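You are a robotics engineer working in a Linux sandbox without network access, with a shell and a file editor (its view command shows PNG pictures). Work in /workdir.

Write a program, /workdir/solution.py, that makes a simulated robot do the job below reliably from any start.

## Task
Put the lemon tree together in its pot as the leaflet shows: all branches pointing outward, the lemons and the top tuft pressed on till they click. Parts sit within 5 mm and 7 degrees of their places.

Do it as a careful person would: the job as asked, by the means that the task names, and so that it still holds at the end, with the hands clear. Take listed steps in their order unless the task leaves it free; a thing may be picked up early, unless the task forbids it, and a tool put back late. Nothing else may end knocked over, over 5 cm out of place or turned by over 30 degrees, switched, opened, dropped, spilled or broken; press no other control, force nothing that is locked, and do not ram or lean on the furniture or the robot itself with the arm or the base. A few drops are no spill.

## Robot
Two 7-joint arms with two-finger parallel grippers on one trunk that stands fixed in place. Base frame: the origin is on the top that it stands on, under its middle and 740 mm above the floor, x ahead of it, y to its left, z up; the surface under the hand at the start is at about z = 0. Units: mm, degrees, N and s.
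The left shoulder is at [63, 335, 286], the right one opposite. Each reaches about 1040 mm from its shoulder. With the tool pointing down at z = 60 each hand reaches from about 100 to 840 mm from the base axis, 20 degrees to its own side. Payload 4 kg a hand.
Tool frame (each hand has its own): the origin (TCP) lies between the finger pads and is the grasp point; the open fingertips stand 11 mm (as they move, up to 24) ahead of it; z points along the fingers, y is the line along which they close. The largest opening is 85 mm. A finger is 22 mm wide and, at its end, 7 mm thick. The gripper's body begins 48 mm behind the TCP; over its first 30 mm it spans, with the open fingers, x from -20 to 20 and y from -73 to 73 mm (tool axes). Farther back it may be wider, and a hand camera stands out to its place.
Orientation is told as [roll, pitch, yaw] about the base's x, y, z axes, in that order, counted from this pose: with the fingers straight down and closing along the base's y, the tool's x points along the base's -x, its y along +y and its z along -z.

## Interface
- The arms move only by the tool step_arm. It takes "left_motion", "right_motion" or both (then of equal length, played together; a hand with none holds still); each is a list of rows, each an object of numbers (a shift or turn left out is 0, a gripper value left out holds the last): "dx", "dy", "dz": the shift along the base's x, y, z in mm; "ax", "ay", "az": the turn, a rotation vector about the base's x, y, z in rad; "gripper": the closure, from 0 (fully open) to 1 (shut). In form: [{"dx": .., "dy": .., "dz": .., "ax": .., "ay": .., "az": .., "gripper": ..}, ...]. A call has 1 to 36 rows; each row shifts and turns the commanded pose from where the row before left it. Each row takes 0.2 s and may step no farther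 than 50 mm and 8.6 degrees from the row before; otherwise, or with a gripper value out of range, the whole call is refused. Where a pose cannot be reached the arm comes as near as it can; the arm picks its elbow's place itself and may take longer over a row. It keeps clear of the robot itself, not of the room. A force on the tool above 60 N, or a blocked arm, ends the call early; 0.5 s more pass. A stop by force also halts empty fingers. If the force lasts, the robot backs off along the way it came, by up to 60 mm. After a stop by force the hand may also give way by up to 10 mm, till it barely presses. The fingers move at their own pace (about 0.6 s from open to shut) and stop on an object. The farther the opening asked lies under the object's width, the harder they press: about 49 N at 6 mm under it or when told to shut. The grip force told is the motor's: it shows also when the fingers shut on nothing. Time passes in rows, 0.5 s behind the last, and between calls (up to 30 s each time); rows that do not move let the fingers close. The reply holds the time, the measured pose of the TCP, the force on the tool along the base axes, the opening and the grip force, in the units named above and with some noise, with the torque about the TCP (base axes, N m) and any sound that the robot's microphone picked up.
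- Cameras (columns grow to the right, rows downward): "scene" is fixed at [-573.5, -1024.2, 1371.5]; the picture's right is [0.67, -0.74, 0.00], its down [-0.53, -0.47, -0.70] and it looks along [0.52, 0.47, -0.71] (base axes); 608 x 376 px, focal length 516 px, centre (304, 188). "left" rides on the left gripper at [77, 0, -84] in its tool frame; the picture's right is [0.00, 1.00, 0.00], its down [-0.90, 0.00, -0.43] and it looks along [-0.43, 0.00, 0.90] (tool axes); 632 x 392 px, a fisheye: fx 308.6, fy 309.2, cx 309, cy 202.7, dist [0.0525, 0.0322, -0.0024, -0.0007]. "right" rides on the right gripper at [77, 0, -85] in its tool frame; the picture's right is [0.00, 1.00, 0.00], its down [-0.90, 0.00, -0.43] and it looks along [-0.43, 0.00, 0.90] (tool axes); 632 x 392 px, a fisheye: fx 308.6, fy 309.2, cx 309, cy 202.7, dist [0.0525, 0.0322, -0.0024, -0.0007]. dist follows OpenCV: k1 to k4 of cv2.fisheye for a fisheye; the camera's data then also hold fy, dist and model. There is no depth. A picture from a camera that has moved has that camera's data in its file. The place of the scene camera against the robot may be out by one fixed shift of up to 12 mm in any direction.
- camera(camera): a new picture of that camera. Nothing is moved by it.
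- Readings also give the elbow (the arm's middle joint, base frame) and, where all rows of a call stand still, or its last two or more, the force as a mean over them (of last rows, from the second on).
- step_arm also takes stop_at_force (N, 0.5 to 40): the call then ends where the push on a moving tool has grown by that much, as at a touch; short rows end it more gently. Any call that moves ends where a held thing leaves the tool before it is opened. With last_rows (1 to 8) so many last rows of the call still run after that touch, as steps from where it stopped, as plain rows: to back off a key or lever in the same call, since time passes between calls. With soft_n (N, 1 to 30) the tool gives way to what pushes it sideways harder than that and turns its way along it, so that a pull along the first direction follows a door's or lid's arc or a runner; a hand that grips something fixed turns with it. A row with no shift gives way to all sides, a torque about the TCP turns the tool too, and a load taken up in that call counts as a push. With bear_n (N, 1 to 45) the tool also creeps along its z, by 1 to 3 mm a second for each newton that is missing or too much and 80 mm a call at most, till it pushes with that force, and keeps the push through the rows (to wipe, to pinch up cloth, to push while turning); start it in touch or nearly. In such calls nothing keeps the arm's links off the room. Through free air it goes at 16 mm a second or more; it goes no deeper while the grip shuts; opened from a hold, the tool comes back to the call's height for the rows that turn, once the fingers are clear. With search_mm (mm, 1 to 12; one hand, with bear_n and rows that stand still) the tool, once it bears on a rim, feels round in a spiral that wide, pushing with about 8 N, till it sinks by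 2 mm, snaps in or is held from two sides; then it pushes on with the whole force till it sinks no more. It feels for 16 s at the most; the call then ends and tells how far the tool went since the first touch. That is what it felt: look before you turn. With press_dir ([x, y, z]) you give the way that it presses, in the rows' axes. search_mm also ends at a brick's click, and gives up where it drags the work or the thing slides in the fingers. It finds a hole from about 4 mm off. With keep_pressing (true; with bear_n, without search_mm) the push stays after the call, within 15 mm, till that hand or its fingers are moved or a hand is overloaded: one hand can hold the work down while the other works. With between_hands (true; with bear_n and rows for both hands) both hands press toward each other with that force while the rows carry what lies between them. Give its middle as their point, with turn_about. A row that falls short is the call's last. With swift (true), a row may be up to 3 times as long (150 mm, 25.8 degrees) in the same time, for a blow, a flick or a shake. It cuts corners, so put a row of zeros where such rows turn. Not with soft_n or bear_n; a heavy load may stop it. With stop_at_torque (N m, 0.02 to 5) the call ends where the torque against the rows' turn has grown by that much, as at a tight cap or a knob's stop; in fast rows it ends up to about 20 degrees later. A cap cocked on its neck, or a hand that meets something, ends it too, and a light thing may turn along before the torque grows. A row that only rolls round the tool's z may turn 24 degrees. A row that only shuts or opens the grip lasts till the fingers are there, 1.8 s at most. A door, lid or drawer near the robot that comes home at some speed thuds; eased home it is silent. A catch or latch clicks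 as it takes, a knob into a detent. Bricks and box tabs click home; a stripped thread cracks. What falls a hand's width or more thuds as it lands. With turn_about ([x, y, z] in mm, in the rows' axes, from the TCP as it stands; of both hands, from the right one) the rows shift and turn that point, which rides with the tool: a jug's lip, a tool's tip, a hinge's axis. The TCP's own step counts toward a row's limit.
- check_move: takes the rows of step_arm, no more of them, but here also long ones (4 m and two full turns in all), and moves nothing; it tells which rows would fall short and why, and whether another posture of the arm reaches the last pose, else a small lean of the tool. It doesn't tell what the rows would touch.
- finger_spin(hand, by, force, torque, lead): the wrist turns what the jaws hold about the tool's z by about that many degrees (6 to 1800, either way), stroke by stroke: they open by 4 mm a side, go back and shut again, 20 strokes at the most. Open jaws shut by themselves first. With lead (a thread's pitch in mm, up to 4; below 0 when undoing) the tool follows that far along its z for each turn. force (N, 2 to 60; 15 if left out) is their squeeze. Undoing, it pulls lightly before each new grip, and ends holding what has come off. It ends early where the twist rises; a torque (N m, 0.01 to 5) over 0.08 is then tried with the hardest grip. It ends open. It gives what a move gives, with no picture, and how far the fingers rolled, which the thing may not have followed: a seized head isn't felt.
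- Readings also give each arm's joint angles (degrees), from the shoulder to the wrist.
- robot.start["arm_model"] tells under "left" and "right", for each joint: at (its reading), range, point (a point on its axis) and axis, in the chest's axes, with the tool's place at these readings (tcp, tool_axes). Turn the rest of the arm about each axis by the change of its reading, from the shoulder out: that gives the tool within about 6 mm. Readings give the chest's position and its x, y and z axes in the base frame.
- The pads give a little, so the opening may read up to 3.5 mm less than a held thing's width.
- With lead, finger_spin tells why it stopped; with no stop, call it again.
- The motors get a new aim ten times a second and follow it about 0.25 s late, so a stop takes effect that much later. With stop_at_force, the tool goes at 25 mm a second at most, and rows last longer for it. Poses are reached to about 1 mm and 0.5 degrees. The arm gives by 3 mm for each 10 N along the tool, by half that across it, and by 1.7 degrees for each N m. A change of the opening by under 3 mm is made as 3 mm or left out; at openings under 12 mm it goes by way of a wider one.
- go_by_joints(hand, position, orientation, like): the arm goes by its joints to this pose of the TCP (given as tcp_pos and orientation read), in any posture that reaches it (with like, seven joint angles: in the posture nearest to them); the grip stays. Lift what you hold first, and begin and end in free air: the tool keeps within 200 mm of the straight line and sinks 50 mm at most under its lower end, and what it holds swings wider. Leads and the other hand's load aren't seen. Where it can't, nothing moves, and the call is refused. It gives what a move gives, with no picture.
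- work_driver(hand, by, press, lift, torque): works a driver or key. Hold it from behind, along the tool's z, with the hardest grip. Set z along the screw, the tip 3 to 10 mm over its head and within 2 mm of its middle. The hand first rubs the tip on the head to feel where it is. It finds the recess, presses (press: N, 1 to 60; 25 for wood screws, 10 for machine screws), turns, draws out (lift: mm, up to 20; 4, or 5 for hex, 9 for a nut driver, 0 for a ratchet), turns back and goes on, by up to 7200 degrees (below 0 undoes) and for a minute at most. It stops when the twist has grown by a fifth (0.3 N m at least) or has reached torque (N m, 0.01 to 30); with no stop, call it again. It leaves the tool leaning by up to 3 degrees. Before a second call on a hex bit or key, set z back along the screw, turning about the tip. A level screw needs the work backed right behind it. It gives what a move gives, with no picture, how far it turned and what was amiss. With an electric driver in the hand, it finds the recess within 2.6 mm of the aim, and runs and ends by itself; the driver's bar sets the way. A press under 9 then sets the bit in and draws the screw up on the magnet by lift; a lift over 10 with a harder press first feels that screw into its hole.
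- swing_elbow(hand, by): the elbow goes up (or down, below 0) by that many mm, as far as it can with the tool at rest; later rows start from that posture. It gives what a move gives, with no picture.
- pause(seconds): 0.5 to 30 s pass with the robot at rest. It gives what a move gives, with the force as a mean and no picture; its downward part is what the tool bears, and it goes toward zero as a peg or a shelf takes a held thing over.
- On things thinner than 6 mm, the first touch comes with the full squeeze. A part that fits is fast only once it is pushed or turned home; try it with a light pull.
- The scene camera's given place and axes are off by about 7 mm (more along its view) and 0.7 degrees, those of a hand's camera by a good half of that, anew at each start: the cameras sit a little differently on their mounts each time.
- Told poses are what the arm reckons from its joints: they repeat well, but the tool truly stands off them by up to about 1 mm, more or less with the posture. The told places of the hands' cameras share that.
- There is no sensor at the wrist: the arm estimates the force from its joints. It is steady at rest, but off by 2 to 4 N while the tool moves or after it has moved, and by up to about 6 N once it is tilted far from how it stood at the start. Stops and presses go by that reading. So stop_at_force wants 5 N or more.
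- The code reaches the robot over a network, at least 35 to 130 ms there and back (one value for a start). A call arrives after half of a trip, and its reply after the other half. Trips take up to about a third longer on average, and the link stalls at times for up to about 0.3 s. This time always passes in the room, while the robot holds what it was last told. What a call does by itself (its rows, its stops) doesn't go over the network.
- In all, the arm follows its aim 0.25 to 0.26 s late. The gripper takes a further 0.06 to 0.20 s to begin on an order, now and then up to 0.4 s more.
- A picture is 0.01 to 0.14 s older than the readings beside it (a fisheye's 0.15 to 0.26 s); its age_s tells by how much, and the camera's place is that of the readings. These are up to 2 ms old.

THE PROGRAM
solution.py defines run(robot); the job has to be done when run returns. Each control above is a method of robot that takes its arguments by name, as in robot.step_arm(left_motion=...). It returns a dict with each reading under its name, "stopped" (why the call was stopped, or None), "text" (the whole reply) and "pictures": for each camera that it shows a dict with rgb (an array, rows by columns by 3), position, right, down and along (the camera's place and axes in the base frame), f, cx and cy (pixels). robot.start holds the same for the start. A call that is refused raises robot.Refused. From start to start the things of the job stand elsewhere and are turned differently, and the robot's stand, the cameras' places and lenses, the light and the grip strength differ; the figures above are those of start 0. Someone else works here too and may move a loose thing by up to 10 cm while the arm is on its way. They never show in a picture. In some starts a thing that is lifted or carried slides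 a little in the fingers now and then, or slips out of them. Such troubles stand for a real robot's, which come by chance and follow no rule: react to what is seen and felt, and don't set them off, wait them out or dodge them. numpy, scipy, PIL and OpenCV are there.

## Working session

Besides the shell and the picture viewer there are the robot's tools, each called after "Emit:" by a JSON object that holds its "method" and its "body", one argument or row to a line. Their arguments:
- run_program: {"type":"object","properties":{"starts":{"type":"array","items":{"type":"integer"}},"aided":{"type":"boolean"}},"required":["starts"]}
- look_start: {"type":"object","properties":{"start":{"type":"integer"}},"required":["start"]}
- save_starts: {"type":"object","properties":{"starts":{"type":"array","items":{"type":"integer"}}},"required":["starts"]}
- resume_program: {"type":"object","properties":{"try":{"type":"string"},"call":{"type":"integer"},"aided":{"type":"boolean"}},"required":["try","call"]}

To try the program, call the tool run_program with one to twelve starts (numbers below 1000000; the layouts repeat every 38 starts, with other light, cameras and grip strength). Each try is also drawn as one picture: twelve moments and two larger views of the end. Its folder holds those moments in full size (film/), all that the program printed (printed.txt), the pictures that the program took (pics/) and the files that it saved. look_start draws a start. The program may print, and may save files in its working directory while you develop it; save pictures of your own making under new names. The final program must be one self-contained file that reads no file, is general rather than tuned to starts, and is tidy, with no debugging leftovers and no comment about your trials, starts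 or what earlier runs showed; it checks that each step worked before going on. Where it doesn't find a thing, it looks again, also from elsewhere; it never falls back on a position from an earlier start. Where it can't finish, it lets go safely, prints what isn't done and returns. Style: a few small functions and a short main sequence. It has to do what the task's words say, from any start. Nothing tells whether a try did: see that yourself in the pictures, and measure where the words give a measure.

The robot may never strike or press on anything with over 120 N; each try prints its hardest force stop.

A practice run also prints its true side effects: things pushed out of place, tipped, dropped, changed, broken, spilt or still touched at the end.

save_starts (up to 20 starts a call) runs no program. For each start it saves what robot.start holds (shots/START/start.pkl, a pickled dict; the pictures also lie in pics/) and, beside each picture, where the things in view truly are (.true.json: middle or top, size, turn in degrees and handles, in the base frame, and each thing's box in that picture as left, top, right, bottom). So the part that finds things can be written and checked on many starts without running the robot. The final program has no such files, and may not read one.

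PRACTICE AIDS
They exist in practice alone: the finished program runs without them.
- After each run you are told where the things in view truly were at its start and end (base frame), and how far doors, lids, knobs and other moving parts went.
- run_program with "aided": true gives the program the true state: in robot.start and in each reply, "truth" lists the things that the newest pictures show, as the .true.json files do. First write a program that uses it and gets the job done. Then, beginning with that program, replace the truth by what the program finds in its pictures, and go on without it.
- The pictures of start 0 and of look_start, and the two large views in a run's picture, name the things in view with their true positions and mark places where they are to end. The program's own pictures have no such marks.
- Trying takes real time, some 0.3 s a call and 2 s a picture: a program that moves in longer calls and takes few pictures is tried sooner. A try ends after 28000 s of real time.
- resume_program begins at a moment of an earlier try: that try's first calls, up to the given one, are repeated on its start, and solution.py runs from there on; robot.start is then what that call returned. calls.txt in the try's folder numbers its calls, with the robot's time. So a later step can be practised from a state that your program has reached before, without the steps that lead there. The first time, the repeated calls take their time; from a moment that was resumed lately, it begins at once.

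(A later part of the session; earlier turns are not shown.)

```bash
cd /workdir && cat src/s65_plan.py src/s70_act.py
```

```text
from s60_look import *


# ---------------------------------------------------------------- grasps and seats

# Where a part may be held: middle, axis, width and cost.
HOLDS = {"thick trunk": [((0, 0, 66.5), Z, 47.5, 0), ((0, 0, 26), Z, 21, 0.5)],
         "thin trunk": [((0, 0, 54.7), Z, 41.6, 0), ((0, 0, 80), Z, 12.2, 1), ((0, 0, 14), Z, 15.3, 1)],
         "branch": [((x, 0, 34), X, 11.2, abs(x - 24) / 20) for x in (16, 24, 34, 44)],
         "sprig": [((14, 0, 41.1), (0.88, 0, 0.47), 9.5, 0.6), ((21, 0, 44.2), (0.93, 0, 0.37), 9.5, 0),
                   ((29, 0, 47.1), (0.95, 0, 0.32), 9.5, 0.3)],
         "lemon": [((0, 0, 29), Z, 44.6, 0)],
         "tuft": [((0, 0, 16), Z, 15.8, 0)]}
# The square pegs serve as holds while a part passes from hand to hand.
PEGS = {"thick trunk": ((0, 0, -18), Z, 14, 0), "thin trunk": ((0, 0, -9), Z, 10, 0),
        "branch": ((0, 0, 11), Z, 7.8, 0), "sprig": ((0, 0, 11), Z, 7.8, 0)}
UPRIGHT = {"branch": turn(Y, 8), "sprig": turn(Y, 20)}
OPENING = 16
HOVER = 11
ANY_TURN = turn(Z, np.arange(0, 360, 30))
# What takes a part, the part's frames there, and how deep it goes in.
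SEATS = {"thick trunk": ("pot", quarter_turns(POT_SOCKET), 33.5),
         "branch": ("thick trunk", BRANCH_SOCKETS @ shift(-20 * Z), 20),
         "lemon": ("branch", LEMON_SEAT @ ANY_TURN, 12.8),
         "thin trunk": ("thick trunk", quarter_turns(THIN_SOCKET @ shift(2.3 * Z)), 19.7),
         "tuft": ("thin trunk", TUFT_SEAT @ ANY_TURN, 14),
         "sprig": ("thin trunk", SPRIG_SOCKETS @ shift(-20 * Z), 20)}
Goal = collections.namedtuple("Goal", "owner frame cost")
Grasps = collections.namedtuple("Grasps", "frames widths costs by_peg")


def finger_room(surface, tools, width):
    """For each tool pose, the least gap between the hand at this opening and a surface."""
    balls = carry(tools, hand_balls(width))
    return (surface.query(balls[..., :3], distance_upper_bound=25)[0] - balls[..., 3]).min(-1)


@functools.cache
def grasps(kind):
    """Tool poses in a part's frame that hold it and touch it nowhere else."""
    surface, rows = cKDTree(SHAPES[kind].points), []
    for hold in filter(None, [*HOLDS[kind], PEGS.get(kind)]):
        middle, axis, width, cost = hold
        by_peg = hold is PEGS.get(kind)
        fine = kind == "sprig" and not by_peg
        roll, pitch = (v.ravel() for v in np.meshgrid(np.arange(0, 360, 15), np.arange(0, 360, 7.5 if fine else 15)))
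        # A peg or a curved stem that is gripped askew rolls flat between the pads.
        skew = abs(wrap(roll, 90)) / 15 * (by_peg or kind in UPRIGHT)
        edgewise = (abs(wrap(roll, 180)) > 45) * (kind in UPRIGHT and not by_peg)
        for bite, shallow in ((15, 0), (8, 1), (4.5, 3))[:2 + (width < 16)]:
            frames = frame_from(axis, Y, middle) @ turn(Z, roll) @ turn(Y, pitch) @ shift((bite - finger_tip(width)) * Z)
            good = skew < (1.5 if kind in UPRIGHT else 0.5)
            for opening, back, need in ((3, 0, -0.5), (OPENING, 0, 3), (OPENING, 14, 3), (OPENING, 28, 3)):
                good[good] = finger_room(surface, frames[good] @ shift(-back * Z), width + opening) > need
            costs = (cost + shallow + 2 * skew + 1.5 * edgewise)[good]
            rows.append((frames[good], np.full(len(costs), width), costs, np.full(len(costs), by_peg)))
    return Grasps(*map(np.concatenate, zip(*rows)))


def seats(cell, part):
    """The free places for a part on the tree."""
    host, frames, _ = SEATS[part.kind]
    taken = [thing.frame[:3, 3] for thing in cell.seated(part.kind)]
    return [Goal(owner, frame, 0) for owner in cell.all(host) if owner.seat or host == "pot" for frame in frames
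            if all(np.linalg.norm((owner.frame @ frame)[:3, 3] - place) > 12 for place in taken)]


def spots(cell, part):
    """Free places on the table, where a part may be stood upright, laid as it lay before or, at worst, as it is held."""
    low, high = table_of(cell.things)
    places = np.stack(np.meshgrid(np.arange(180, 541, 20), np.arange(-480, 481, 20), 0.0), -1).reshape(-1, 3)
    taken = [apply(thing.frame, thing.shape.points) for thing in cell.things if not thing.hand]
    taken += [apply(cell.all("pot")[0].frame, ring(150)), *(apply(shift(arm.shoulder), ring(80)) for arm in cell.arms.values())]
    room = cKDTree(np.concatenate(taken)[:, :2]).query(places[:, :2])[0]
    room = np.minimum(room, np.minimum(places - low, high - places)[:, 1] - 30)
    order, goals = np.argsort(-room), []
    tilts = [(part.lay if part.hand else part.frame, 3)] + ([(UPRIGHT[part.kind], 0)] if part.kind in UPRIGHT else [])
    tilts += [(turn(Y, lean) @ pose(DOWN) @ part.frame, 12) for lean in (0, -35, 35) if part.hand]
    for tilt, cost in tilts:
        points, drop = apply(tilt, part.shape.points), 0
        if part.hand:
            fingers = carry(tilt @ inv(part.frame), hand_balls(cell.width(part.hand) + OPENING))
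            drop = max(0, points[:, 2].min() - (fingers[:, 2] - fingers[:, 3]).min() + 1)
        grounded = shift(-np.r_[points[:, :2].mean(0), points[:, 2].min() - drop]) @ tilt
        goals += [Goal(None, frame, cost + drop + frame[0, 2] + 200 / max(room[i], 20))
                  for i in order[np.sort(thin_out(places[order], 150))[:3]] for frame in shift(places[i]) @ ANY_TURN @ grounded]
    return goals


def goal_pose(goal):
    return goal.owner.frame @ goal.frame if goal.owner else goal.frame


def pick_path(tool):
    """The tool's poses for a pick: waiting above, backed off, gripping, lifted."""
    backed = tool @ shift(-30 * Z)
    return np.stack([shift(30 * Z) @ backed, backed, tool, shift(55 * Z) @ tool], -3)


def pass_path(tool):
    """The tool's poses as it takes a part from the other hand or leaves it there: waiting, backed off, gripping."""
    return tool @ shift(np.outer([-65, -30, 0], Z))


def place_path(kind, goal, grasp):
    """The tool's poses for a placing: waiting, hovering, letting go, backed off, away."""
    frame = goal_pose(goal)
    if goal.owner:
        hover = frame @ shift((SEATS[kind][2] + HOVER) * Z)
        waiting = hover @ shift((28, 0, 12) if kind == "sprig" else (0, 0, 30))
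    else:
        hover, waiting = shift(20 * Z) @ frame, shift(55 * Z) @ frame
    backed = frame @ grasp @ shift(-30 * Z)
    away = shift(15 * Z) @ backed @ shift(-25 * Z)
    return np.stack([waiting @ grasp, hover @ grasp, frame @ grasp, backed, away], -3)


# ---------------------------------------------------------------- planning a part's way to its seat

PASS_COST = 6
Pick = collections.namedtuple("Pick", "cost part hand grasp width postures")
Place = collections.namedtuple("Place", "cost goal postures")
Take = collections.namedtuple("Take", "cost grasp width")


def cheapest(plans):
    return min(filter(None, plans), key=lambda plan: plan.cost, default=None)


def path_gap(space, path, width):
    """The least gap around the opened hand along a path."""
    halves = pose(path[1:, :3, :3], (path[1:, :3, 3] + path[:-1, :3, 3]) / 2)
    return space.gap(carry(np.r_[path, halves], hand_balls(width + OPENING)), 10).min()


def crowding(gaps, need):
    return np.where(gaps > need, 12 / np.maximum(gaps, 1) - 1.2, np.inf)


def rough_costs(cell, hand, tools):
    """What the best posture for each tool pose costs, with a dislike of a hand that lies flat and of what was tried."""
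    batches = np.array_split(tools, len(tools) // 1000 + 1)
    costs = np.concatenate([posture_costs(cell.arms[hand], batch)[1].min(1) for batch in batches])
    for tool in (tool for by, tool in cell.tried if by == hand):
        costs += 3 * (abs(tools - tool)[:, :3] < (0.4, 0.4, 0.4, 15)).all((1, 2))
    return costs + 4 * (tools[:, 2, 2] + 1) ** 2


class Placing:
    """Ways for a hand that holds a part to put it at one of these goals."""

    def __init__(self, cell, part, goals, need):
        self.cell, self.kind, self.goals, self.need = cell, part.kind, goals, need
        self.space, self.targets = cell.space("left", [part], alone=True), np.array([goal_pose(goal) for goal in goals])

    def costs(self, hand, frames):
        tools = (self.targets @ frames[:, None]).reshape(-1, 4, 4)
        return rough_costs(self.cell, hand, tools).reshape(len(frames), -1) + [goal.cost for goal in self.goals]

    def guess(self, hand, rows):
        """What the first few of these grasps will cost at least."""
        known, costs = grasps(self.kind), np.full(len(rows), np.inf)
        first = np.flatnonzero(~known.by_peg[rows] | (self.goals[0].owner is None))[:max(60, 6000 // len(self.goals))]
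        if len(first):
            costs[first] = self.costs(hand, known.frames[rows[first]]).min(1)
        return costs

    def plan(self, hand, grasp, width):
        # A sprig that is squeezed edgewise has its peg bent askew.
        if self.kind == "sprig" and self.goals[0].owner and abs(grasp[1, 1]) < 0.9:
            return None
        rough, best = self.costs(hand, grasp[None])[0], None
        for i in np.argsort(rough)[:min(12, np.isfinite(rough).sum())]:
            if best and best.cost <= rough[i]:
                break
            path = place_path(self.kind, self.goals[i], grasp)
            cost = rough[i] + crowding(path_gap(self.space, path, width), self.need)
            if cost < (best.cost if best else np.inf):
                found = clear_posture(self.cell.arms[hand], self.space, path, self.cell.joints(hand))
                best = Place(cost, self.goals[i], found[0]) if found else best
        return best


class Passing:
    """Ways for a hand that holds a part to give it to the other, which then places it or gives it back in a better grasp."""

    def __init__(self, placing):
        self.kind, self.known, self.takes = placing.kind, grasps(placing.kind), {}
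        frames, widths, costs, by_peg = self.known
        rows = np.argsort(costs + 4 * (frames[:, 2, 2] + 1) ** 2)
        for hand in HANDS:
            bounds = costs[rows] + placing.guess(hand, rows)
            plans = ((i, placing.plan(hand, frames[i], widths[i])) for i in rows[np.argsort(bounds)[:min(90, np.isfinite(bounds).sum())]])
            self.takes[hand] = sorted((Take(costs[i] + plan.cost, frames[i], widths[i]) for i, plan in plans if plan), key=lambda take: take.cost)[:40]
        spare = np.flatnonzero(by_peg & (costs == 0))[::2]
        onward = {hand: [(i, self.plan(hand, frames[i], widths[i])) for i in spare] for hand in HANDS}
        for hand in HANDS:
            self.takes[hand] += [Take(plan.cost, frames[i], widths[i]) for i, plan in onward[hand] if plan]

    def guess(self, hand, rows):
        return PASS_COST + 1.5 * ~self.known.by_peg[rows]

    def options(self, hand, grasp, width, tried=()):
        """Yields the grasps by which the other hand can take the part from this one, the best first."""
        giver, options = carry(grasp @ shift(np.outer([0, -20], Z)), bulky_hand(width)).reshape(-1, 4), []
        for take in self.takes[other(hand)]:
            room = ball_gap(carry(take.grasp, bulky_hand(take.width)), giver)
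            if room > 3:
                again = 3 * sum(sum(apart(take.grasp, earlier)) < 25 for earlier in tried)
                options.append(take._replace(cost=PASS_COST + take.cost + again + crowding(min(room, 10), 3)))
        surface = cKDTree(apply(grasp @ squeeze(self.kind) @ inv(grasp), SHAPES[self.kind].points), balanced_tree=False)
        for take in sorted(options, key=lambda take: take.cost):
            if finger_room(surface, take.grasp @ shift(np.outer([0, -14, -28], Z)), take.width + OPENING).min() > 2.5:
                yield take

    def plan(self, hand, grasp, width):
        return next(self.options(hand, grasp, width), None)


@functools.cache
def bulky_hand(width):
    """The opened hand, with room to spare around its body."""
    balls = hand_balls(width + OPENING)
    return balls + np.outer(balls[:, 2] < -60, (0, 0, 0, 7))


def best_pick(cell, part, onward, need):
    """The best way for either hand to pick a part up so that it can then go on in this way; or None."""
    frames, widths, costs, _ = grasps(part.kind)
    space, tools, choices, best = cell.space("left", [part], alone=True), part.frame @ frames, [], None
    costs = np.where(tools[:, 2, 2] < 0.1, costs, np.inf)
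    for width in np.unique(widths[np.isfinite(costs)]):
        rows = np.isfinite(costs) & (widths == width)
        costs[rows] += crowding(space.gap(carry(tools[rows], hand_balls(width + OPENING)), 10), need)
    usable = np.flatnonzero(np.isfinite(costs))
    for hand in HANDS if len(usable) else ():
        picking = costs[usable] + rough_costs(cell, hand, tools[usable])
        order = np.argsort(picking)[:np.isfinite(picking).sum()]
        choices += [(a + b, a, i, hand) for a, b, i in zip(picking[order], onward.guess(hand, usable[order]), usable[order])]
    for bound, cost, i, hand in sorted(choices)[:200]:
        if bound + 0.3 >= (best.cost if best else np.inf):
            break
        path = pick_path(tools[i])
        found = path_gap(space, path, widths[i]) > need and clear_posture(cell.arms[hand], space, path, cell.joints(hand))
        plan = found and onward.plan(hand, frames[i], widths[i])
        if plan:
            best = cheapest([best, Pick(cost + plan.cost, part, hand, frames[i], widths[i], found[0])])
    return best


def pick_for_seat(cell, parts, need):
    """The best pick of one of these parts that leads to a seat, at once or by way of the other hand."""
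    goals = seats(cell, parts[0])
    best = cheapest(best_pick(cell, part, Placing(cell, part, goals, need), need) for part in parts)
    if best and best.cost < PASS_COST + 3:
        return best
    passing = Passing(Placing(cell, parts[0], goals, need))
    return cheapest([best, *(best_pick(cell, part, passing, need) for part in parts)])


def pick_for_spot(cell, parts, need):
    """The best pick of one of these parts that leads to a free spot on the table."""
    return cheapest(best_pick(cell, part, Placing(cell, part, spots(cell, part), need), need) for part in parts)


def meeting(cell, hand, takes):
    """Where the hands meet for one of these takes: the giver's postures and the taker's pick."""
    part, taker, count = cell.held(hand), other(hand), 2000
    space = cell.space(hand, alone=True)
    for take in takes:
        frames = pose(Rotation.random(count, cell.rng).as_matrix(), cell.rng.uniform((200, -300, 180), (520, 300, 450), (count, 3)))
        tools = {hand: frames @ inv(part.frame), taker: frames @ take.grasp}
        costs = frames[:, 2, 3] / 150 + sum(posture_costs(cell.arms[h], tools[h], cell.joints(h))[1].min(1) for h in HANDS)
        for i in np.argsort(costs)[:min(80, np.isfinite(costs).sum())]:
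            paths = {hand: pass_path(tools[hand][i])[::-1], taker: pass_path(tools[taker][i])}
            if min(space.gap(carry(paths[h], cell.load(h))).min() for h in HANDS) < 39:
                continue
            found = {h: clear_posture(cell.arms[h], space, paths[h], cell.joints(h)) for h in HANDS}
            if all(found.values()) and all(ball_gap(link_balls(cell.arms[h], found[h][0])[0],
                                                    cell.body(other(h), found[other(h)][0]).reshape(-1, 4)).min() > 30 for h in HANDS):
                return found[hand][0], Pick(take.cost, part, taker, take.grasp, take.width, found[taker][0])
    raise Setback(f"no place to pass the {part.kind} on")
from s65_plan import *


# ---------------------------------------------------------------- picking up, passing on, putting down

def marks(cell, thing):
    return apply(thing.placed(cell.tools()), scattered(thing.shape.points, 8))


def both_views(cell):
    return [take(cell, hand) for hand in HANDS]


def watch(cell, hand, points, shots):
    """These pictures and, if the other hand can get there, one of the points from a new side."""
    with contextlib.suppress(NoWay):
        return shots + [look(cell, [other(hand)], points, 165, across_from(shots, points.mean(0), 30))]
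    return shots


def measure(cell, part, shots):
    """Fits a loose part to these pictures, of which the last has to show it there."""
    fit(shots, {part: loose_play(part)}, cell.things)
    if agreement(shots[-1:], part, cell.things)[0] < (0.5 if part.kind == "lemon" else 0.66):
        part.lost = True
        raise Setback(f"the {part.kind} is not where it was")


def inspect(cell, part):
    """Measures a loose part from two sides; a trunk's turn shows only at its sockets."""
    trunk = "trunk" in part.kind
    shots = [look(cell, HANDS, marks(cell, part), 175, near_to(part.frame[:3, 2] + Z, 20))] if trunk else []
    shots = look_around(cell, marks(cell, part), 175, 2 - len(shots), shots)
    measure(cell, part, shots)
    if trunk:
        best_fit(shots, part, cell.things, part.frame @ turn(Z, np.arange(-45, 45, 15)), play(1, 6), 3)
    return shots


def held_play(part):
    """How far a held part may be off; a lemon's outline tells little of its tilt, so that is hardly changed."""
    return play(1.5, 0.25 if part.kind == "lemon" else 4)


def slides(cell, part, shots):
    """Of all the poses to which a held part may have swung or slid between the pads, the few that best have its colours."""
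    angles, x, z = (v.ravel() for v in np.meshgrid(np.arange(-100, 101, 5), np.arange(-12, 13, 4), np.arange(-12, 17, 4)))
    frames = shift(np.c_[x, 0 * x, z + 14]) @ turn(Y, angles) @ shift(-14 * Z) @ part.frame
    rows, scores = thin_out(part.shape.points, 5), 0
    rows = rows[part.shape.colours[rows] < DARK]
    for shot in shots[-3:]:
        pixels, dist = shot.project(apply(shot.tools[part.hand] @ squeeze(part.kind) @ frames, part.shape.points[rows]))
        seen = visible(shot, pixels, dist, depth_map(shot, set(cell.things) - {part}), 3)
        scores += ((shot.cell_maps[(part.shape.colours[rows], *cells_of(shot, pixels))] - 0.5) * seen).sum(1)
    best = np.r_[np.argmax(np.where(angles, -np.inf, scores)), np.argsort(-scores)[:300]]
    return distinct(part.kind, frames[best], part.shape.points.mean(0), 6, 0.2)[:9]


def find_in_hand(cell, part, shots, slid=True):
    """Fits a held part, which may have rolled flat between the pads or slid along them; tells how well it agrees."""
    frames = [part.frame]
    if part.kind in UPRIGHT:
        axes = np.r_[part.frame[:3, :3].T, -part.frame[:3, :3].T]
        frames.append(nudged(part.frame, np.r_[0, 0, 0, np.cross(axes[np.argmax(axes[:, 1])], Y)], 10 * Z))
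    if slid:
        frames += list(slides(cell, part, shots))
    best_fit(shots, part, cell.things, frames, held_play(part), 6, 0.12 if part.kind == "lemon" else 0.04)
    return agreement(shots, part, cell.things)[0]


def check_hold(cell, hand, shots):
    """Finds how a part lies in the hand that has just taken it; in doubt, the other hand looks at it from the side."""
    part = cell.held(hand)
    expected = part.frame
    if find_in_hand(cell, part, shots, slid=False) < 0.72 or apart(expected, part.frame)[1] > 5:
        find_in_hand(cell, part, watch(cell, hand, marks(cell, part), shots))


def see_held(cell, part, shots):
    """Finds the held part in these pictures, or one more; it has to be about where the next move was planned for."""
    planned = part.frame
    if find_in_hand(cell, part, shots) < 0.55:
        shots = watch(cell, part.hand, marks(cell, part), shots)
        if find_in_hand(cell, part, shots) < 0.5:
            raise Setback(f"the {part.kind} does not show between the fingers")
    if sum(apart(planned, part.frame)) > 20:
        raise Setback(f"the {part.kind} has slid in the fingers")
    return shots


def withdraw(cell, hand, width, rise=15):
    """Opens the hand a little and draws it back from what it had between its fingers."""
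    cell.grip(hand, width + OPENING)
    tool = cell.tool(hand)
    cell.glide(hand, tool @ shift(-30 * Z), 5, stop_at_force=10)
    cell.glide(hand, shift(rise * Z) @ tool @ shift(-55 * Z), 10)


def close_on(cell, pick):
    """Brings the open hand from where it waits on to the part and shuts it."""
    part, hand = pick.part, pick.hand
    gripping = part.placed(cell.tools()) @ pick.grasp
    cell.settle(hand, gripping @ shift(-30 * Z), 15)
    cell.settle(hand, gripping, 5, stop_at_force=10)
    there = apart(cell.tool(hand), gripping)[0] < 3
    if there:
        cell.grip(hand, 0)
    if not (there and -4.5 < cell.width(hand) - pick.width < 2.5):
        withdraw(cell, hand, pick.width, 0 if part.hand else 15)
        raise Setback(f"the fingers did not get round the {part.kind}")
    part.frame, part.hand = inv(cell.tool(hand)) @ part.placed(cell.tools()), hand


def pick_up(cell, pick, shots):
    part, hand = pick.part, pick.hand
    planned = part.frame @ pick.grasp
    cell.tried.append((hand, planned))
    cell.grip(hand, pick.width + OPENING)
    cell.travel(hand, pick.postures)
    measure(cell, part, shots + [take(cell, hand)])
    if sum(apart(planned, part.frame @ pick.grasp)) > 8:
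        raise Setback(f"the {part.kind} has shifted")
    part.lay, part.tries = part.frame, 0
    close_on(cell, pick)
    gripping = cell.tool(hand)
    if cell.glide(hand, shift(55 * Z) @ gripping, 5, stop_at_force=25):
        cell.glide(hand, gripping, 5, stop_at_force=8)
        cell.let_go(hand)
        withdraw(cell, hand, pick.width)
        raise Setback(f"the {part.kind} did not come up")
    part.pinned = False
    check_hold(cell, hand, [take(cell, hand)])


def pass_on(cell, hand, takes):
    """Gives the held part to the other hand."""
    postures, pick = meeting(cell, hand, takes)
    part, width = pick.part, cell.width(hand)
    cell.travel(hand, postures)
    cell.grip(pick.hand, pick.width + OPENING)
    cell.follow(pick.hand, pick.postures[0])
    if len(see_held(cell, part, both_views(cell))) > 2:
        cell.follow(pick.hand, pick.postures[0])
    part.takes.append(pick.grasp)
    if ball_gap(carry(part.frame @ pick.grasp, hand_balls(pick.width + OPENING)), hand_balls(width)) < 1.5:
        raise Setback(f"the hands have no room on the {part.kind}")
    close_on(cell, pick)
    withdraw(cell, hand, width, 0)
    check_hold(cell, pick.hand, both_views(cell))


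def ease_off(cell, hand, rest):
    """Takes off what the hand still pushes down with."""
    cell.glide(hand, shift(np.clip((cell.force(hand) - rest)[2] / 2.2, 0, 6) * Z) @ cell.tool(hand))


def put_down(cell, hand):
    """Lays the held part on a free spot of the table."""
    part, width = cell.held(hand), cell.width(hand)
    place = Placing(cell, part, spots(cell, part), 0.3).plan(hand, inv(part.frame), width)
    if not place:
        raise Setback(f"no place to put the {part.kind} down")
    lying = goal_pose(place.goal) @ inv(part.frame)
    cell.tried.append((hand, lying))
    cell.travel(hand, place.postures)
    rest = cell.force(hand)
    cell.glide(hand, shift(-6 * Z) @ lying, 4, stop_at_force=8)
    ease_off(cell, hand, rest)
    cell.let_go(hand)
    withdraw(cell, hand, width)
```

```bash
cd /workdir && cat src/s75_mount.py src/s80_search.py src/s90_main.py exp/faults.py exp/dev.py exp/devlog.py
```

```text
from s70_act import *


# ---------------------------------------------------------------- putting a part in its seat

# One step of a press, in the owner's frame; a branch gives way outward and down as it is pressed.
PRESS_STEPS = {"lemon": LEMON_SEAT @ shift((0.7, 0, -3)) @ turn(Y, 0.7) @ inv(LEMON_SEAT), "tuft": shift(-2.5 * Z)}


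def off_seat(cell, part, goal):
    """Where the part's foot is, seen from its seat."""
    return inv(goal_pose(goal)) @ (cell.tool(part.hand) if part.hand else np.eye(4)) @ part.foot()


def relate(cell, shots, part, owner, reach=4):
    """Fits a part and its owner to the same pictures; tells how well the part agrees with them."""
    shake = [play(0.1, 0.03) if shot.hand == part.hand else play(1, 0.15) for shot in shots]
    fit(shots, {part: held_play(part), owner: play(1.5, (0.3, 0.3, 2) if owner.kind == "pot" else 2)}, cell.things, reach, shake)
    return agreement(shots, part, cell.things)[0]


def follow_tree(cell, shots):
    """Fits the tree as a whole, for it leans a little this way or that as it grows."""
    if cell.seated(*KIT):
        fit(shots, {tuple(cell.seated(*KIT)): play(2, 1.5)}, cell.things, 8)


def aim(cell, hand, goal):
    """Brings the held part from where it waits to right over its seat, by what both hands see."""
    part = cell.held(hand)
    rim = goal_pose(goal) @ shift((SEATS[part.kind][2] if part.kind in UPRIGHT else 0) * Z)
    points = apply(rim, np.r_[ring(9, 3) + 4 * Z, ring(9, 3) + 16 * Z])
    shots = watch(cell, hand, np.r_[points, part.placed(cell.tools())[None, :3, 3]], [take(cell, hand)])
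    follow_tree(cell, shots)
    shots = see_held(cell, part, shots)
    relate(cell, shots, part, goal.owner, 6)
    share, length = agreement(shots, goal.owner, cell.things)
    if share < 0.4 and length > 60:
        cell.all("pot")[0].lost = True
        raise Setback("the pot is not where it was")
    if cell.glide(hand, place_path(part.kind, goal, inv(part.foot()))[1], 5, stop_at_force=8):
        raise Setback(f"the {part.kind} met something on its way")
    shots = watch(cell, hand, points, both_views(cell))
    for _ in range(3):
        if relate(cell, shots, part, goal.owner) < 0.5:
            shots = see_held(cell, part, shots)
        hover = place_path(part.kind, goal, inv(part.foot()))[1]
        if sum(apart(hover @ part.foot(), cell.tool(hand) @ part.foot())) < 2.5:
            break
        cell.glide(hand, hover, 4)
        shots += both_views(cell)


def went_in(cell, part, goal, shots, need):
    """Whether a part that is still held has clicked, or shows in its seat with so much agreement."""
    sure = relate(cell, shots, part, goal.owner, 6)
    *aside, short = off_seat(cell, part, goal)[:3, 3]
    return part.clicked or (sure > need and np.hypot(*aside) < 3.5 and short < SEATS[part.kind][2] / 2)


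def lower(cell, hand, goal):
    """Lowers the held part till it bears, feeling for the way in if it stays short, and sees that it is in."""
    part, seat = cell.held(hand), goal_pose(goal)
    depth = SEATS[part.kind][2]
    for height, pace in ((depth + 3, 4), (depth + 3, 4), (-3, 3)):
        cell.glide(hand, seat @ shift(height * Z) @ inv(part.foot()), pace, stop_at_force=8)
    if off_seat(cell, part, goal)[2, 3] > 2.5:
        cell.rows(hand, [{}] * 3, bear_n=14, search_mm=3, press_dir=(-seat[:3, 2]).tolist())
    shots, before = both_views(cell), part.frame
    if not went_in(cell, part, goal, shots, 0.5):
        part.frame = before
        if not went_in(cell, part, goal, watch(cell, hand, marks(cell, part), shots), 0.35):
            raise Setback(f"the {part.kind} did not go in")


def press(cell, hand, goal, rest):
    """Pushes the held part on step by step till it clicks, and goes back by the same steps."""
    part, count = cell.held(hand), 0
    step = goal.owner.frame @ PRESS_STEPS[part.kind] @ inv(goal.owner.frame)
    while not part.clicked and (cell.force(hand) - rest)[2] < 46 and off_seat(cell, part, goal)[2, 3] > -20 and count < 20:
        cell.glide(hand, step @ cell.tool(hand), 2)
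        count += 1
    cell.glide(hand, np.linalg.matrix_power(inv(step), count) @ cell.tool(hand), 5)


def press_home(cell, hand, goal, rest):
    """Presses a lemon or the tuft on; if it does not click, it is let settle and gripped anew."""
    part, width = cell.held(hand), cell.width(hand)
    for _ in range(3):
        press(cell, hand, goal, rest)
        if part.clicked:
            break
        cell.grip(hand, width + 8)
        cell.grip(hand, 0)


def sits(cell, part, shots):
    """Whether these pictures show a part in its seat."""
    follow_tree(cell, shots)
    sure = relate(cell, shots, part, part.seat.owner, 6)
    off = off_seat(cell, part, part.seat)
    return sure > 0.5 and np.linalg.norm(off[:3, 3]) < 4 and off[2, 2] > np.cos(np.radians(7))


def confirm(cell, part, shots):
    """Sees that a part sits in its seat, with more pictures if these leave a doubt; if not, it is lost."""
    if sits(cell, part, shots):
        return
    part.frame = goal_pose(part.seat)
    if not (part.clicked or sits(cell, part, look_around(cell, marks(cell, part), 190, 2))):
        part.seat, part.lost = None, True
        raise Setback(f"the {part.kind} is not in its seat")


def mount(cell, hand, place):
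    """Carries the held part to its seat, puts it in and lets go."""
    part, width, goal = cell.held(hand), cell.width(hand), place.goal
    cell.tried.append((hand, goal_pose(goal) @ inv(part.frame)))
    if SIDES[hand] * (cell.tool(other(hand)) - goal_pose(goal))[1, 3] > 150:
        # The other arm would be shut in under this one, where it cannot watch.
        with contextlib.suppress(NoWay):
            cell.park(other(hand), place.postures)
    cell.travel(hand, place.postures)
    waiting, cell.ahead[hand] = cell.tool(hand), list(place.postures[1:])
    try:
        aim(cell, hand, goal)
        rest = cell.force(hand)
        lower(cell, hand, goal)
        if part.kind in PRESS_STEPS:
            press_home(cell, hand, goal, rest)
        ease_off(cell, hand, rest)
    except Setback:
        rise = np.clip(waiting[2, 3] - 12 - cell.tool(hand)[2, 3], 0, 45)
        cell.glide(hand, shift(rise * goal_pose(goal)[:3, 2]) @ cell.tool(hand), 4)
        cell.glide(hand, waiting, 8)
        raise
    finally:
        cell.ahead[hand] = []
    cell.let_go(hand)
    part.frame, part.seat = goal_pose(goal), goal
    withdraw(cell, hand, width)
    confirm(cell, part, both_views(cell))
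from s75_mount import *


# ---------------------------------------------------------------- finding what is lost

def gone(cell, shots, thing):
    """Whether a thing is lost, or these pictures should show it and do not."""
    share, length = agreement(shots, thing, cell.things)
    return thing.lost or (share < 0.35 and length > 200)


def find_tree(cell, shots):
    """Finds the pot anew and moves the tree along with it."""
    pot = cell.all("pot")[0]
    tree = [pot, *cell.seated(*KIT)]
    others = [thing for thing in cell.things if thing not in tree]
    found = find_pot(shots, others)
    if agreement(shots, found, others)[0] > 0.4:
        turns = quarter_turns(np.eye(4))
        move = min(found.frame @ turns, key=lambda frame: apart(frame, pot.frame)[1]) @ inv(pot.frame)
        for thing in tree:
            thing.frame = move @ thing.frame
    pot.lost = False
    follow_tree(cell, shots)


def take_stock(cell, shots, box=None):
    """Brings what is known of the pot and the loose parts in line with these pictures."""
    if gone(cell, shots, cell.all("pot")[0]):
        find_tree(cell, shots)
    for part in [part for part in cell.loose(*KIT) if gone(cell, shots, part)]:
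        cell.things.remove(part)
    if unseen_kinds(cell):
        cell.things += find_parts(shots, cell.things, unseen_kinds(cell), cell.rng, box)


def search_near(cell, thing):
    """Looks all round the place where a thing was lost."""
    low, high = table_of(cell.things)
    middle = np.clip(thing.middle(), low + 80, high - 80) * (1, 1, 0)
    if thing.kind in KIT:
        cell.things.remove(thing)
    shots = look_around(cell, middle + ring(100, 6) + 30 * Z, 290, 4, hands=cell.free_hands())
    by_tree = np.linalg.norm(middle - cell.all("pot")[0].frame[:3, 3]) < 200
    take_stock(cell, shots, (middle - (170, 170, 0), middle + (170, 170, 300 if by_tree else 135)))
    if unseen_kinds(cell):
        search_table(cell)


def search_table(cell):
    """Looks all over the table again, from other sides than before."""
    shots = overview(cell, cell.all("leaflet")[0], 0.35)
    if any(gone(cell, shots, rack) for rack in cell.all("rack")):
        cell.things = [thing for thing in cell.things if thing.kind != "rack"]
        cell.things += find_racks(shots, cell.things)
    take_stock(cell, shots)
from s80_search import *


# ---------------------------------------------------------------- the job

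PATIENCE = 16


def shut_in(cell):
    """The loose parts that the hands could no longer get at once the branches and the lemons are on."""
    known, pot = cell.things, cell.all("pot")[0]
    near = [part for part in cell.loose(*KIT) if not part.pinned and np.linalg.norm(part.middle() - pot.middle()) < 270]
    cell.things = list(known)
    for kind in ["branch"] * 4 + ["lemon"] * 4:
        part = Thing(kind, None)
        part.seat = seats(cell, part)[0]
        part.frame = goal_pose(part.seat)
        cell.things.append(part)
    stuck = [part for part in near if not pick_for_spot(cell, [part], 2.5)]
    cell.things = known
    return stuck


def fetch(cell, kind):
    """Picks up a part of this kind or, where that has to come first, one that is to be moved aside."""
    parts = cell.loose(kind)
    neighbours = [thing for thing in cell.loose(*KIT) if thing.kind != kind and not thing.pinned
                  and any(np.linalg.norm(thing.middle() - part.middle()) < 130 for part in parts)]
    stuck = shut_in(cell) if kind == "branch" and not cell.seated(kind) else []
    for planner, candidates in ((pick_for_spot, stuck), (pick_for_seat, parts), (pick_for_spot, parts), (pick_for_spot, neighbours)):
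        for need in (2.5, 0.3) if candidates else ():
            pick = planner(cell, candidates, need)
            if pick:
                shots = inspect(cell, pick.part)
                pick = planner(cell, [pick.part], need) or planner(cell, [pick.part], 0.3)
            if pick:
                return pick_up(cell, pick, shots)
    raise Setback(f"no way to pick up a {kind}")


def carry_on(cell, hand, kind):
    """Takes the held part a step further: into its seat, into the other hand or, failing that, back on the table."""
    part = cell.held(hand)
    grasp, width = inv(part.frame), cell.width(hand)
    part.tries += 1
    if part.kind == kind and part.tries <= 6:
        placing = Placing(cell, part, seats(cell, part), 0.3)
        place = placing.plan(hand, grasp, width)
        direct = place and place.cost < PASS_COST + 3
        takes = [] if direct else list(itertools.islice(Passing(placing).options(hand, grasp, width, part.takes), 6))
        if takes and not (place and place.cost < takes[0].cost):
            return pass_on(cell, hand, takes)
        if place:
            return mount(cell, hand, place)
    put_down(cell, hand)


def add_part(cell, kind):
    """Works, through any setbacks, till one more part of this kind is on the tree."""
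    before, setbacks = len(cell.seated(kind)), 0
    for _ in range(PATIENCE):
        lost, holding = [thing for thing in cell.things if thing.lost], list(filter(cell.held, HANDS))
        try:
            if lost:
                search_near(cell, lost[0])
            elif holding:
                carry_on(cell, holding[0], kind)
            elif setbacks >= 3 or not cell.loose(kind):
                setbacks = 0
                search_table(cell)
            else:
                fetch(cell, kind)
        except Setback as setback:
            print(f"Trying again, as {setback}.")
            setbacks += 1
        if len(cell.seated(kind)) > before:
            return
    raise Setback(f"a {kind} could not be put on")


def check_tree(cell):
    """Looks at the finished tree from three sides, and puts back a sprig that has come out."""
    points = np.array([part.middle() for part in cell.seated(*KIT)])
    shots = look_around(cell, points, 300, 3)
    follow_tree(cell, shots)
    for part in cell.seated(*KIT):
        fit(shots, {part: play(2, 2)}, cell.things, 4)
        if gone(cell, shots, part):
            part.seat, part.lost = None, True
    if all(part.kind == "sprig" for part in cell.things if part.lost):
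        for _ in range(KIT["sprig"] - len(cell.seated("sprig"))):
            add_part(cell, "sprig")


def begin(cell):
    for _ in range(3):
        try:
            return get_to_know(cell)
        except Setback as setback:
            print(f"Looking again, as {setback}.")
    raise Setback("the pot and the racks were not found")


def finish(cell):
    """Lays down what a hand still holds, takes both hands clear and tells what is not done."""
    for hand in 3 * list(HANDS):
        with contextlib.suppress(Setback):
            if cell.held(hand):
                put_down(cell, hand)
    for hand in HANDS:
        with contextlib.suppress(Setback):
            cell.park(hand)
    undone = [f"{count - len(cell.seated(kind))} {kind} not on" for kind, count in KIT.items() if len(cell.seated(kind)) < count]
    undone += [f"a {part.kind} did not click" for part in cell.seated(*PRESS_STEPS) if not part.clicked]
    print("Not done: " + ", ".join(undone) + "." if undone else "The tree is put together.")


def run(robot):
    cell = Cell(robot)
    try:
        begin(cell)
        if unseen_kinds(cell):
            search_table(cell)
        for kind, count in KIT.items():
            for _ in range(count):
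                add_part(cell, kind)
        check_tree(cell)
    except Setback as setback:
        print(f"Stopping, as {setback}.")
    finish(cell)
# ---- development: injected faults, by start
FAULTS = {
 38: [('pot', 'thick trunk', 0, (60, 50, 30)), ('mid', 'lemon', 0), ('wait', 'sprig', 1)],
 40: [('mid', 'thick trunk', 0), ('wait', 'branch', 1), ('mid', 'tuft', 0)],
 49: [('pot', 'thick trunk', 0, (-15, 13, 10)), ('lift', 'lemon', 1), ('mid', 'thin trunk', 0)],
 77: [('wait', 'thick trunk', 0), ('mid', 'branch', 0), ('mid', 'sprig', 0)],
 79: [('wait', 'branch', 3), ('mid', 'lemon', 3), ('wait', 'sprig', 3)],
 81: [('pot', 'thick trunk', 0, (6, -5, 20)), ('wait', 'tuft', 0)],
 45: [('mid', 'branch', 2), ('wait', 'thin trunk', 0), ('mid', 'sprig', 2)],
 54: [('wait', 'lemon', 0), ('lift', 'sprig', 0)],
 90: [('pot', 'branch', 1, (-30, 28, 15)), ('lift', 'tuft', 0)],
 94: [('lift', 'thick trunk', 0), ('wait', 'lemon', 2), ('lift', 'thin trunk', 0)],
}
_faults = list(FAULTS.get(int(os.getcwd().rsplit('start', 1)[-1]) if 'start' in os.getcwd() else -1, []))
def _due(cell, mode, kind):
    for f in _faults:
        if f[:3] == (mode, kind, len(cell.seated(kind))):
            _faults.remove(f); return f
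def _drop(cell, hand):
    note('!! DROP', cell.held(hand).kind, cell.tool(hand)[:3, 3].round())
    cell.robot.step_arm(**{hand + '_motion': [{'gripper': max(0, 1 - (cell.width(hand) + 14) / 85)}]})
    cell.robot.pause(seconds=1)
    cell.grip(hand, 0)
def _before_mount(cell, hand, place):
    kind = cell.held(hand).kind
    if _due(cell, 'lift', kind): _drop(cell, hand)
    DEV['mid'] = (hand, place.postures[0]) if _due(cell, 'mid', kind) else None
_hook('mount', _before_mount)
_hook('aim', lambda cell, hand, goal: _due(cell, 'wait', cell.held(hand).kind) and _drop(cell, hand))
_swing = Cell.swing
def _swing2(cell, hand, q, splits=2):
    if DEV.get('mid') and DEV['mid'][0] == hand and abs(q - DEV['mid'][1]).max() < 1e-6:
        DEV['mid'] = None
        _swing(cell, hand, (cell.joints(hand) + q) / 2, splits); _drop(cell, hand)
    return _swing(cell, hand, q, splits)
Cell.swing = _swing2
def _before_fetch(cell, kind):
    f = _due(cell, 'pot', kind)
    if f:
        pot = cell.all('pot')[0]; move = shift([*f[3][:2], 0]) @ pot.frame @ turn(Z, f[3][2]) @ inv(pot.frame)
        note('!! POT', f[3], pot.frame[:3, 3].round())
        for t in [pot, *cell.seated(*KIT)]: t.frame = move @ t.frame
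_hook('fetch', _before_fetch)
# ---- development hooks around the real run()
print = note
def _truth_near(cell, part):
    name = {'branch': 'long branch', 'sprig': 'blossom sprig', 'lemon': 'imitation lemon', 'tuft': 'leaf tuft'}.get(part.kind, part.kind)
    P = part.shape.points; T = part.placed(cell.tools()); c = apply(T, (P.min(0) + P.max(0)) / 2)
    L = [t for t in cell.robot.truth or [] if t['name'] == name]
    if not L: return ''
    t = min(L, key=lambda t: np.linalg.norm(t['centre'] - c))
    return f"truth d={(t['centre'] - c).round(1)} tilt {t['tilt']}/{np.degrees(np.arccos(np.clip(T[2, 2], -1, 1))):.0f}"
def _hook(name, before=None, after=None):
    f = globals()[name]
    def g(*a, **k):
        if before: before(*a, **k)
        r = f(*a, **k)
        if after: after(r, *a, **k)
        return r
    globals()[name] = g
def _save(cell, kind):
    T = cell.things; ix = {id(t): i for i, t in enumerate(T)}
    rows = [dict(t.__dict__, shape=None, seat=t.seat and (ix[id(t.seat.owner)], t.seat.frame)) for t in T]
    with open('states.pkl', 'ab') as f:
        pickle.dump(dict(n=cell.robot.n, t=cell.reading['t'], kind=kind, rows=rows, mounts=dict(cell.mounts), whites=cell.whites, corner=cell.corner, tried=cell.tried), f)
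def _off(cell, hand, goal):
    part = cell.held(hand); o = off_seat(cell, part, goal)
    return f"off {o[:3, 3].round(1)} tilt {np.degrees(np.arccos(min(1, o[2, 2]))):.1f} F {cell.force(hand)} w {cell.width(hand)} {_truth_near(cell, part)}"
_tilt = lambda T: round(np.degrees(np.arccos(np.clip(-T[2, 2], -1, 1))))
_hook('fetch', lambda cell, kind: (_save(cell, kind), note('== fetch', kind)))
_hook('carry_on', lambda cell, hand, kind: _save(cell, kind))
_hook('shut_in', None, lambda r, cell: r and note('shut in', [(p.kind, p.middle().round()) for p in r]))
_hook('inspect', None, lambda r, cell, part: note(' inspected', part.kind, part.middle().round(), _truth_near(cell, part)))
_hook('close_on', None, lambda r, cell, p: note(' held', p.hand, f'cost {p.cost:.1f} w {p.width}->{cell.width(p.hand)} tool tilt {_tilt(cell.tool(p.hand))} skew {np.degrees(np.arccos(min(1, abs(p.grasp[1, 1])))):.0f} grip', cell.reading[p.hand + '_grasp_force']))
_hook('pass_on', lambda cell, hand, takes: note('-- pass', hand, round(float(takes[0].cost), 1)))
_hook('check_hold', None, lambda r, cell, hand, shots: None)
_hook('put_down', lambda cell, hand: note('-- put down', hand))
_hook('mount', lambda cell, hand, p: note('-- mount', hand, f'cost {p.cost:.1f} tool tilt {_tilt(goal_pose(p.goal) @ inv(cell.held(hand).frame))}'))
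_hook('aim', None, lambda r, cell, hand, goal: note(' aimed', _off(cell, hand, goal)))
_hook('lower', None, lambda r, cell, hand, goal: note(' lowered', _off(cell, hand, goal)))
_hook('press', lambda *a: DEV.update(peak=0, low=0), lambda r, cell, hand, goal, rest: note(' pressed', cell.held(hand).clicked, f"peak {DEV['peak'] - rest[2]:.0f}", _off(cell, hand, goal)))
_hook('sits', None, lambda r, cell, part, shots: note(' sits', r, off_seat(cell, part, part.seat)[:3, 3].round(1), f"{np.degrees(np.arccos(min(1, off_seat(cell, part, part.seat)[2, 2]))):.1f}d", _truth_near(cell, part)))
_hook('search_near', lambda cell, t: note('-- search near', t.kind, t.middle().round()), lambda r, cell, t: note(' unseen', unseen_kinds(cell)))
_hook('search_table', lambda cell: note('-- search table'), lambda r, cell: note(' unseen', unseen_kinds(cell)))
_hook('get_to_know', None, lambda r, cell: note('known; unseen', unseen_kinds(cell)))
_hook('watch', None, lambda r, cell, hand, points, shots: len(r) == len(shots) and note('  NO OBSERVER'))
_hook('check_tree', lambda cell: (_save(cell, None), note('== check')))
_find_in_hand = find_in_hand
def find_in_hand(cell, part, shots, slid=True):
    before = part.frame; r = _find_in_hand(cell, part, shots, slid); DEV['fits'] = DEV.get('fits', -1) + 1
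    with open('fits.pkl', 'ab') as f:
        pickle.dump(dict(caller='hand', shots=[s.n for s in shots], shakes=[s.shake for s in shots], before=[(part.kind, before, part.hand, False)], after=_state([part]), others=_state([t for t in cell.things if t is not part]), mounts=dict(cell.mounts)), f)
    note(f"  fit{DEV['fits']} in hand {np.linalg.norm(part.middle() - apply(before, part.shape.points.mean(0))):.1f}mm {apart(before, part.frame)[1]:.1f}d ag={r:.2f}", '/'.join(f'{agreement([s], part, cell.things)[0]:.2f}' for s in shots[-3:]))
    return r
_rows = Cell.rows
def _rows2(cell, hand, rows, **o):
    r = _rows(cell, hand, rows, **o); DEV['peak'] = max(DEV.get('peak', 0), cell.force(hand)[2])
    if 'search_mm' in o: note('  SEARCH', [l for l in cell.reading['text'].split('\n') if not l.startswith(('left', 'right', 'chest', 't:'))])
    if 'thud' in str(cell.reading.get('heard')): note('  HEARD', cell.reading['heard'])
    return r
Cell.rows = _rows2
_run = run
def run(robot):
    robot = Logged(robot)
    try:
        if robot.start['t'] > 5: _resume(robot)
        else: _run(robot)
    except Exception:
        note(traceback.format_exc()); builtins.print('crashed')
    builtins.print(open('notes.txt').readlines()[-1][:200])
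def _resume(robot):
    """goes on from the state that the earlier try saved at this moment"""
    import glob
    for p in sorted(glob.glob('/workdir/runs/*/states.pkl'), reverse=True):
        with open(p, 'rb') as f:
            while True:
                try: s = pickle.load(f)
                except EOFError: s = None; break
                if abs(s['t'] - robot.start['t']) < 1e-3 and s['n']: break
        if s: break
    with open(p.replace('states', 'log'), 'rb') as f: first = pickle.load(f)[2]
    now = robot.start; robot.start = first; cell = Cell(robot); cell.reading = now
    pickle.dump(('first', {}, first), open('first.pkl', 'wb'))
    cell.things = [Thing(r['kind'], r['frame']) for r in s['rows']]
    for t, r in zip(cell.things, s['rows']):
        t.__dict__.update(r, shape=t.shape, seat=r['seat'] and Goal(cell.things[r['seat'][0]], r['seat'][1], 0))
    cell.mounts, cell.whites, cell.corner, cell.tried = s['mounts'], s['whites'], s['corner'], s['tried']
    todo = [kind for kind, count in KIT.items() for _ in range(count - len(cell.seated(kind)))]
    try:
        for kind in todo[:DEV.get('parts', 99)]: add_part(cell, kind)
        if len(todo) <= DEV.get('parts', 99): check_tree(cell)
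    except Setback as e: note('Stopping', e)
    finish(cell)
# ---- development wrapper: logs every call and shot
import pickle, time, traceback, os, builtins, resource
np.set_printoptions(precision=2, suppress=True, linewidth=170)
def _pack(r):
    r = dict(r)
    if r.get('pictures'):
        r['pictures'] = {k: dict(p, rgb=cv2.imencode('.png', np.asarray(p['rgb']))[1]) for k, p in r['pictures'].items()}
    return r
DEV = {}
class Logged:
    def __init__(s, robot):
        s._r, s.start, s.Refused, s.n, s.t = robot, robot.start, robot.Refused, 0, 0
        s.f = open('log.pkl', 'wb'); pickle.dump(('start', {}, _pack(robot.start)), s.f); s.truth = robot.start.get('truth'); s.w0 = time.time(); s.wait = 0
        DEV['robot'] = s
    def __getattr__(s, name):
        def call(**kw):
            s.n += 1; w = time.time()
            try: r = getattr(s._r, name)(**kw)
            except s.Refused as e:
                pickle.dump((name, kw, str(e)), s.f); s.f.flush(); note('REFUSED', name, e); raise
            s.wait += time.time() - w; s.t = r.get('t', s.t)
            pickle.dump((name, kw, _pack(r)), s.f); s.f.flush()
            if r.get('truth'): s.truth = r['truth']
            if r.get('stopped') and 'as much as was asked' not in r['stopped']: note('  stopped', name, r['stopped'])
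            return r
        return call
def _state(things): return [(t.kind, t.frame, t.hand, bool(t.seat)) for t in things]
_snap = Cell.snap
def _logged_snap(cell, hand):
    DEV['cell'] = cell
    shot = _snap(cell, hand); shot.n = cell.robot.n
    with open('shots.pkl', 'ab') as f:
        pickle.dump(dict(n=shot.n, hand=hand, tools=shot.tools, widths={h: cell.width(h) for h in HANDS}, mounts=dict(cell.mounts), truth=cell.robot.truth, whites=dict(cell.whites),
                         things=_state(cell.things), joints={h: cell.joints(h) for h in HANDS}), f)
    return shot
Cell.snap = _logged_snap
def note(*a):
    r = DEV['robot']
    with open('notes.txt', 'a') as f: builtins.print(f"[{r.n} t={r.t:.0f} r={time.time()-r.w0:.0f} c={time.process_time():.0f}]", *a, file=f)
_fit = fit
def fit(shots, free, things, *a, **k):
    import sys
    caller = sys._getframe(1).f_code.co_name
    members = [t for g in free for t in (g if isinstance(g, tuple) else (g,))]
    before = _state(members); _fit(shots, free, things, *a, **k)
    if caller not in ('find_parts', 'best_fit'):
        DEV['fits'] = DEV.get('fits', -1) + 1
        with open('fits.pkl', 'ab') as f:
            pickle.dump(dict(caller=caller, shots=[s.n for s in shots], shakes=[s.shake for s in shots], before=before, after=_state(members), others=_state([t for t in things if t not in members]), mounts=dict(shots[0].mounts)), f)
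        note(f"  fit{DEV['fits']} {caller}", *[f"{t.kind} {apart(b[1], t.frame)[0]:.1f}mm {apart(b[1], t.frame)[1]:.1f}d ag=" + '/'.join(f'{agreement([s], t, things)[0]:.2f}' for s in shots[-3:]) for b, t in list(zip(before, members))[:1 if caller == 'follow_tree' else 2]])
```

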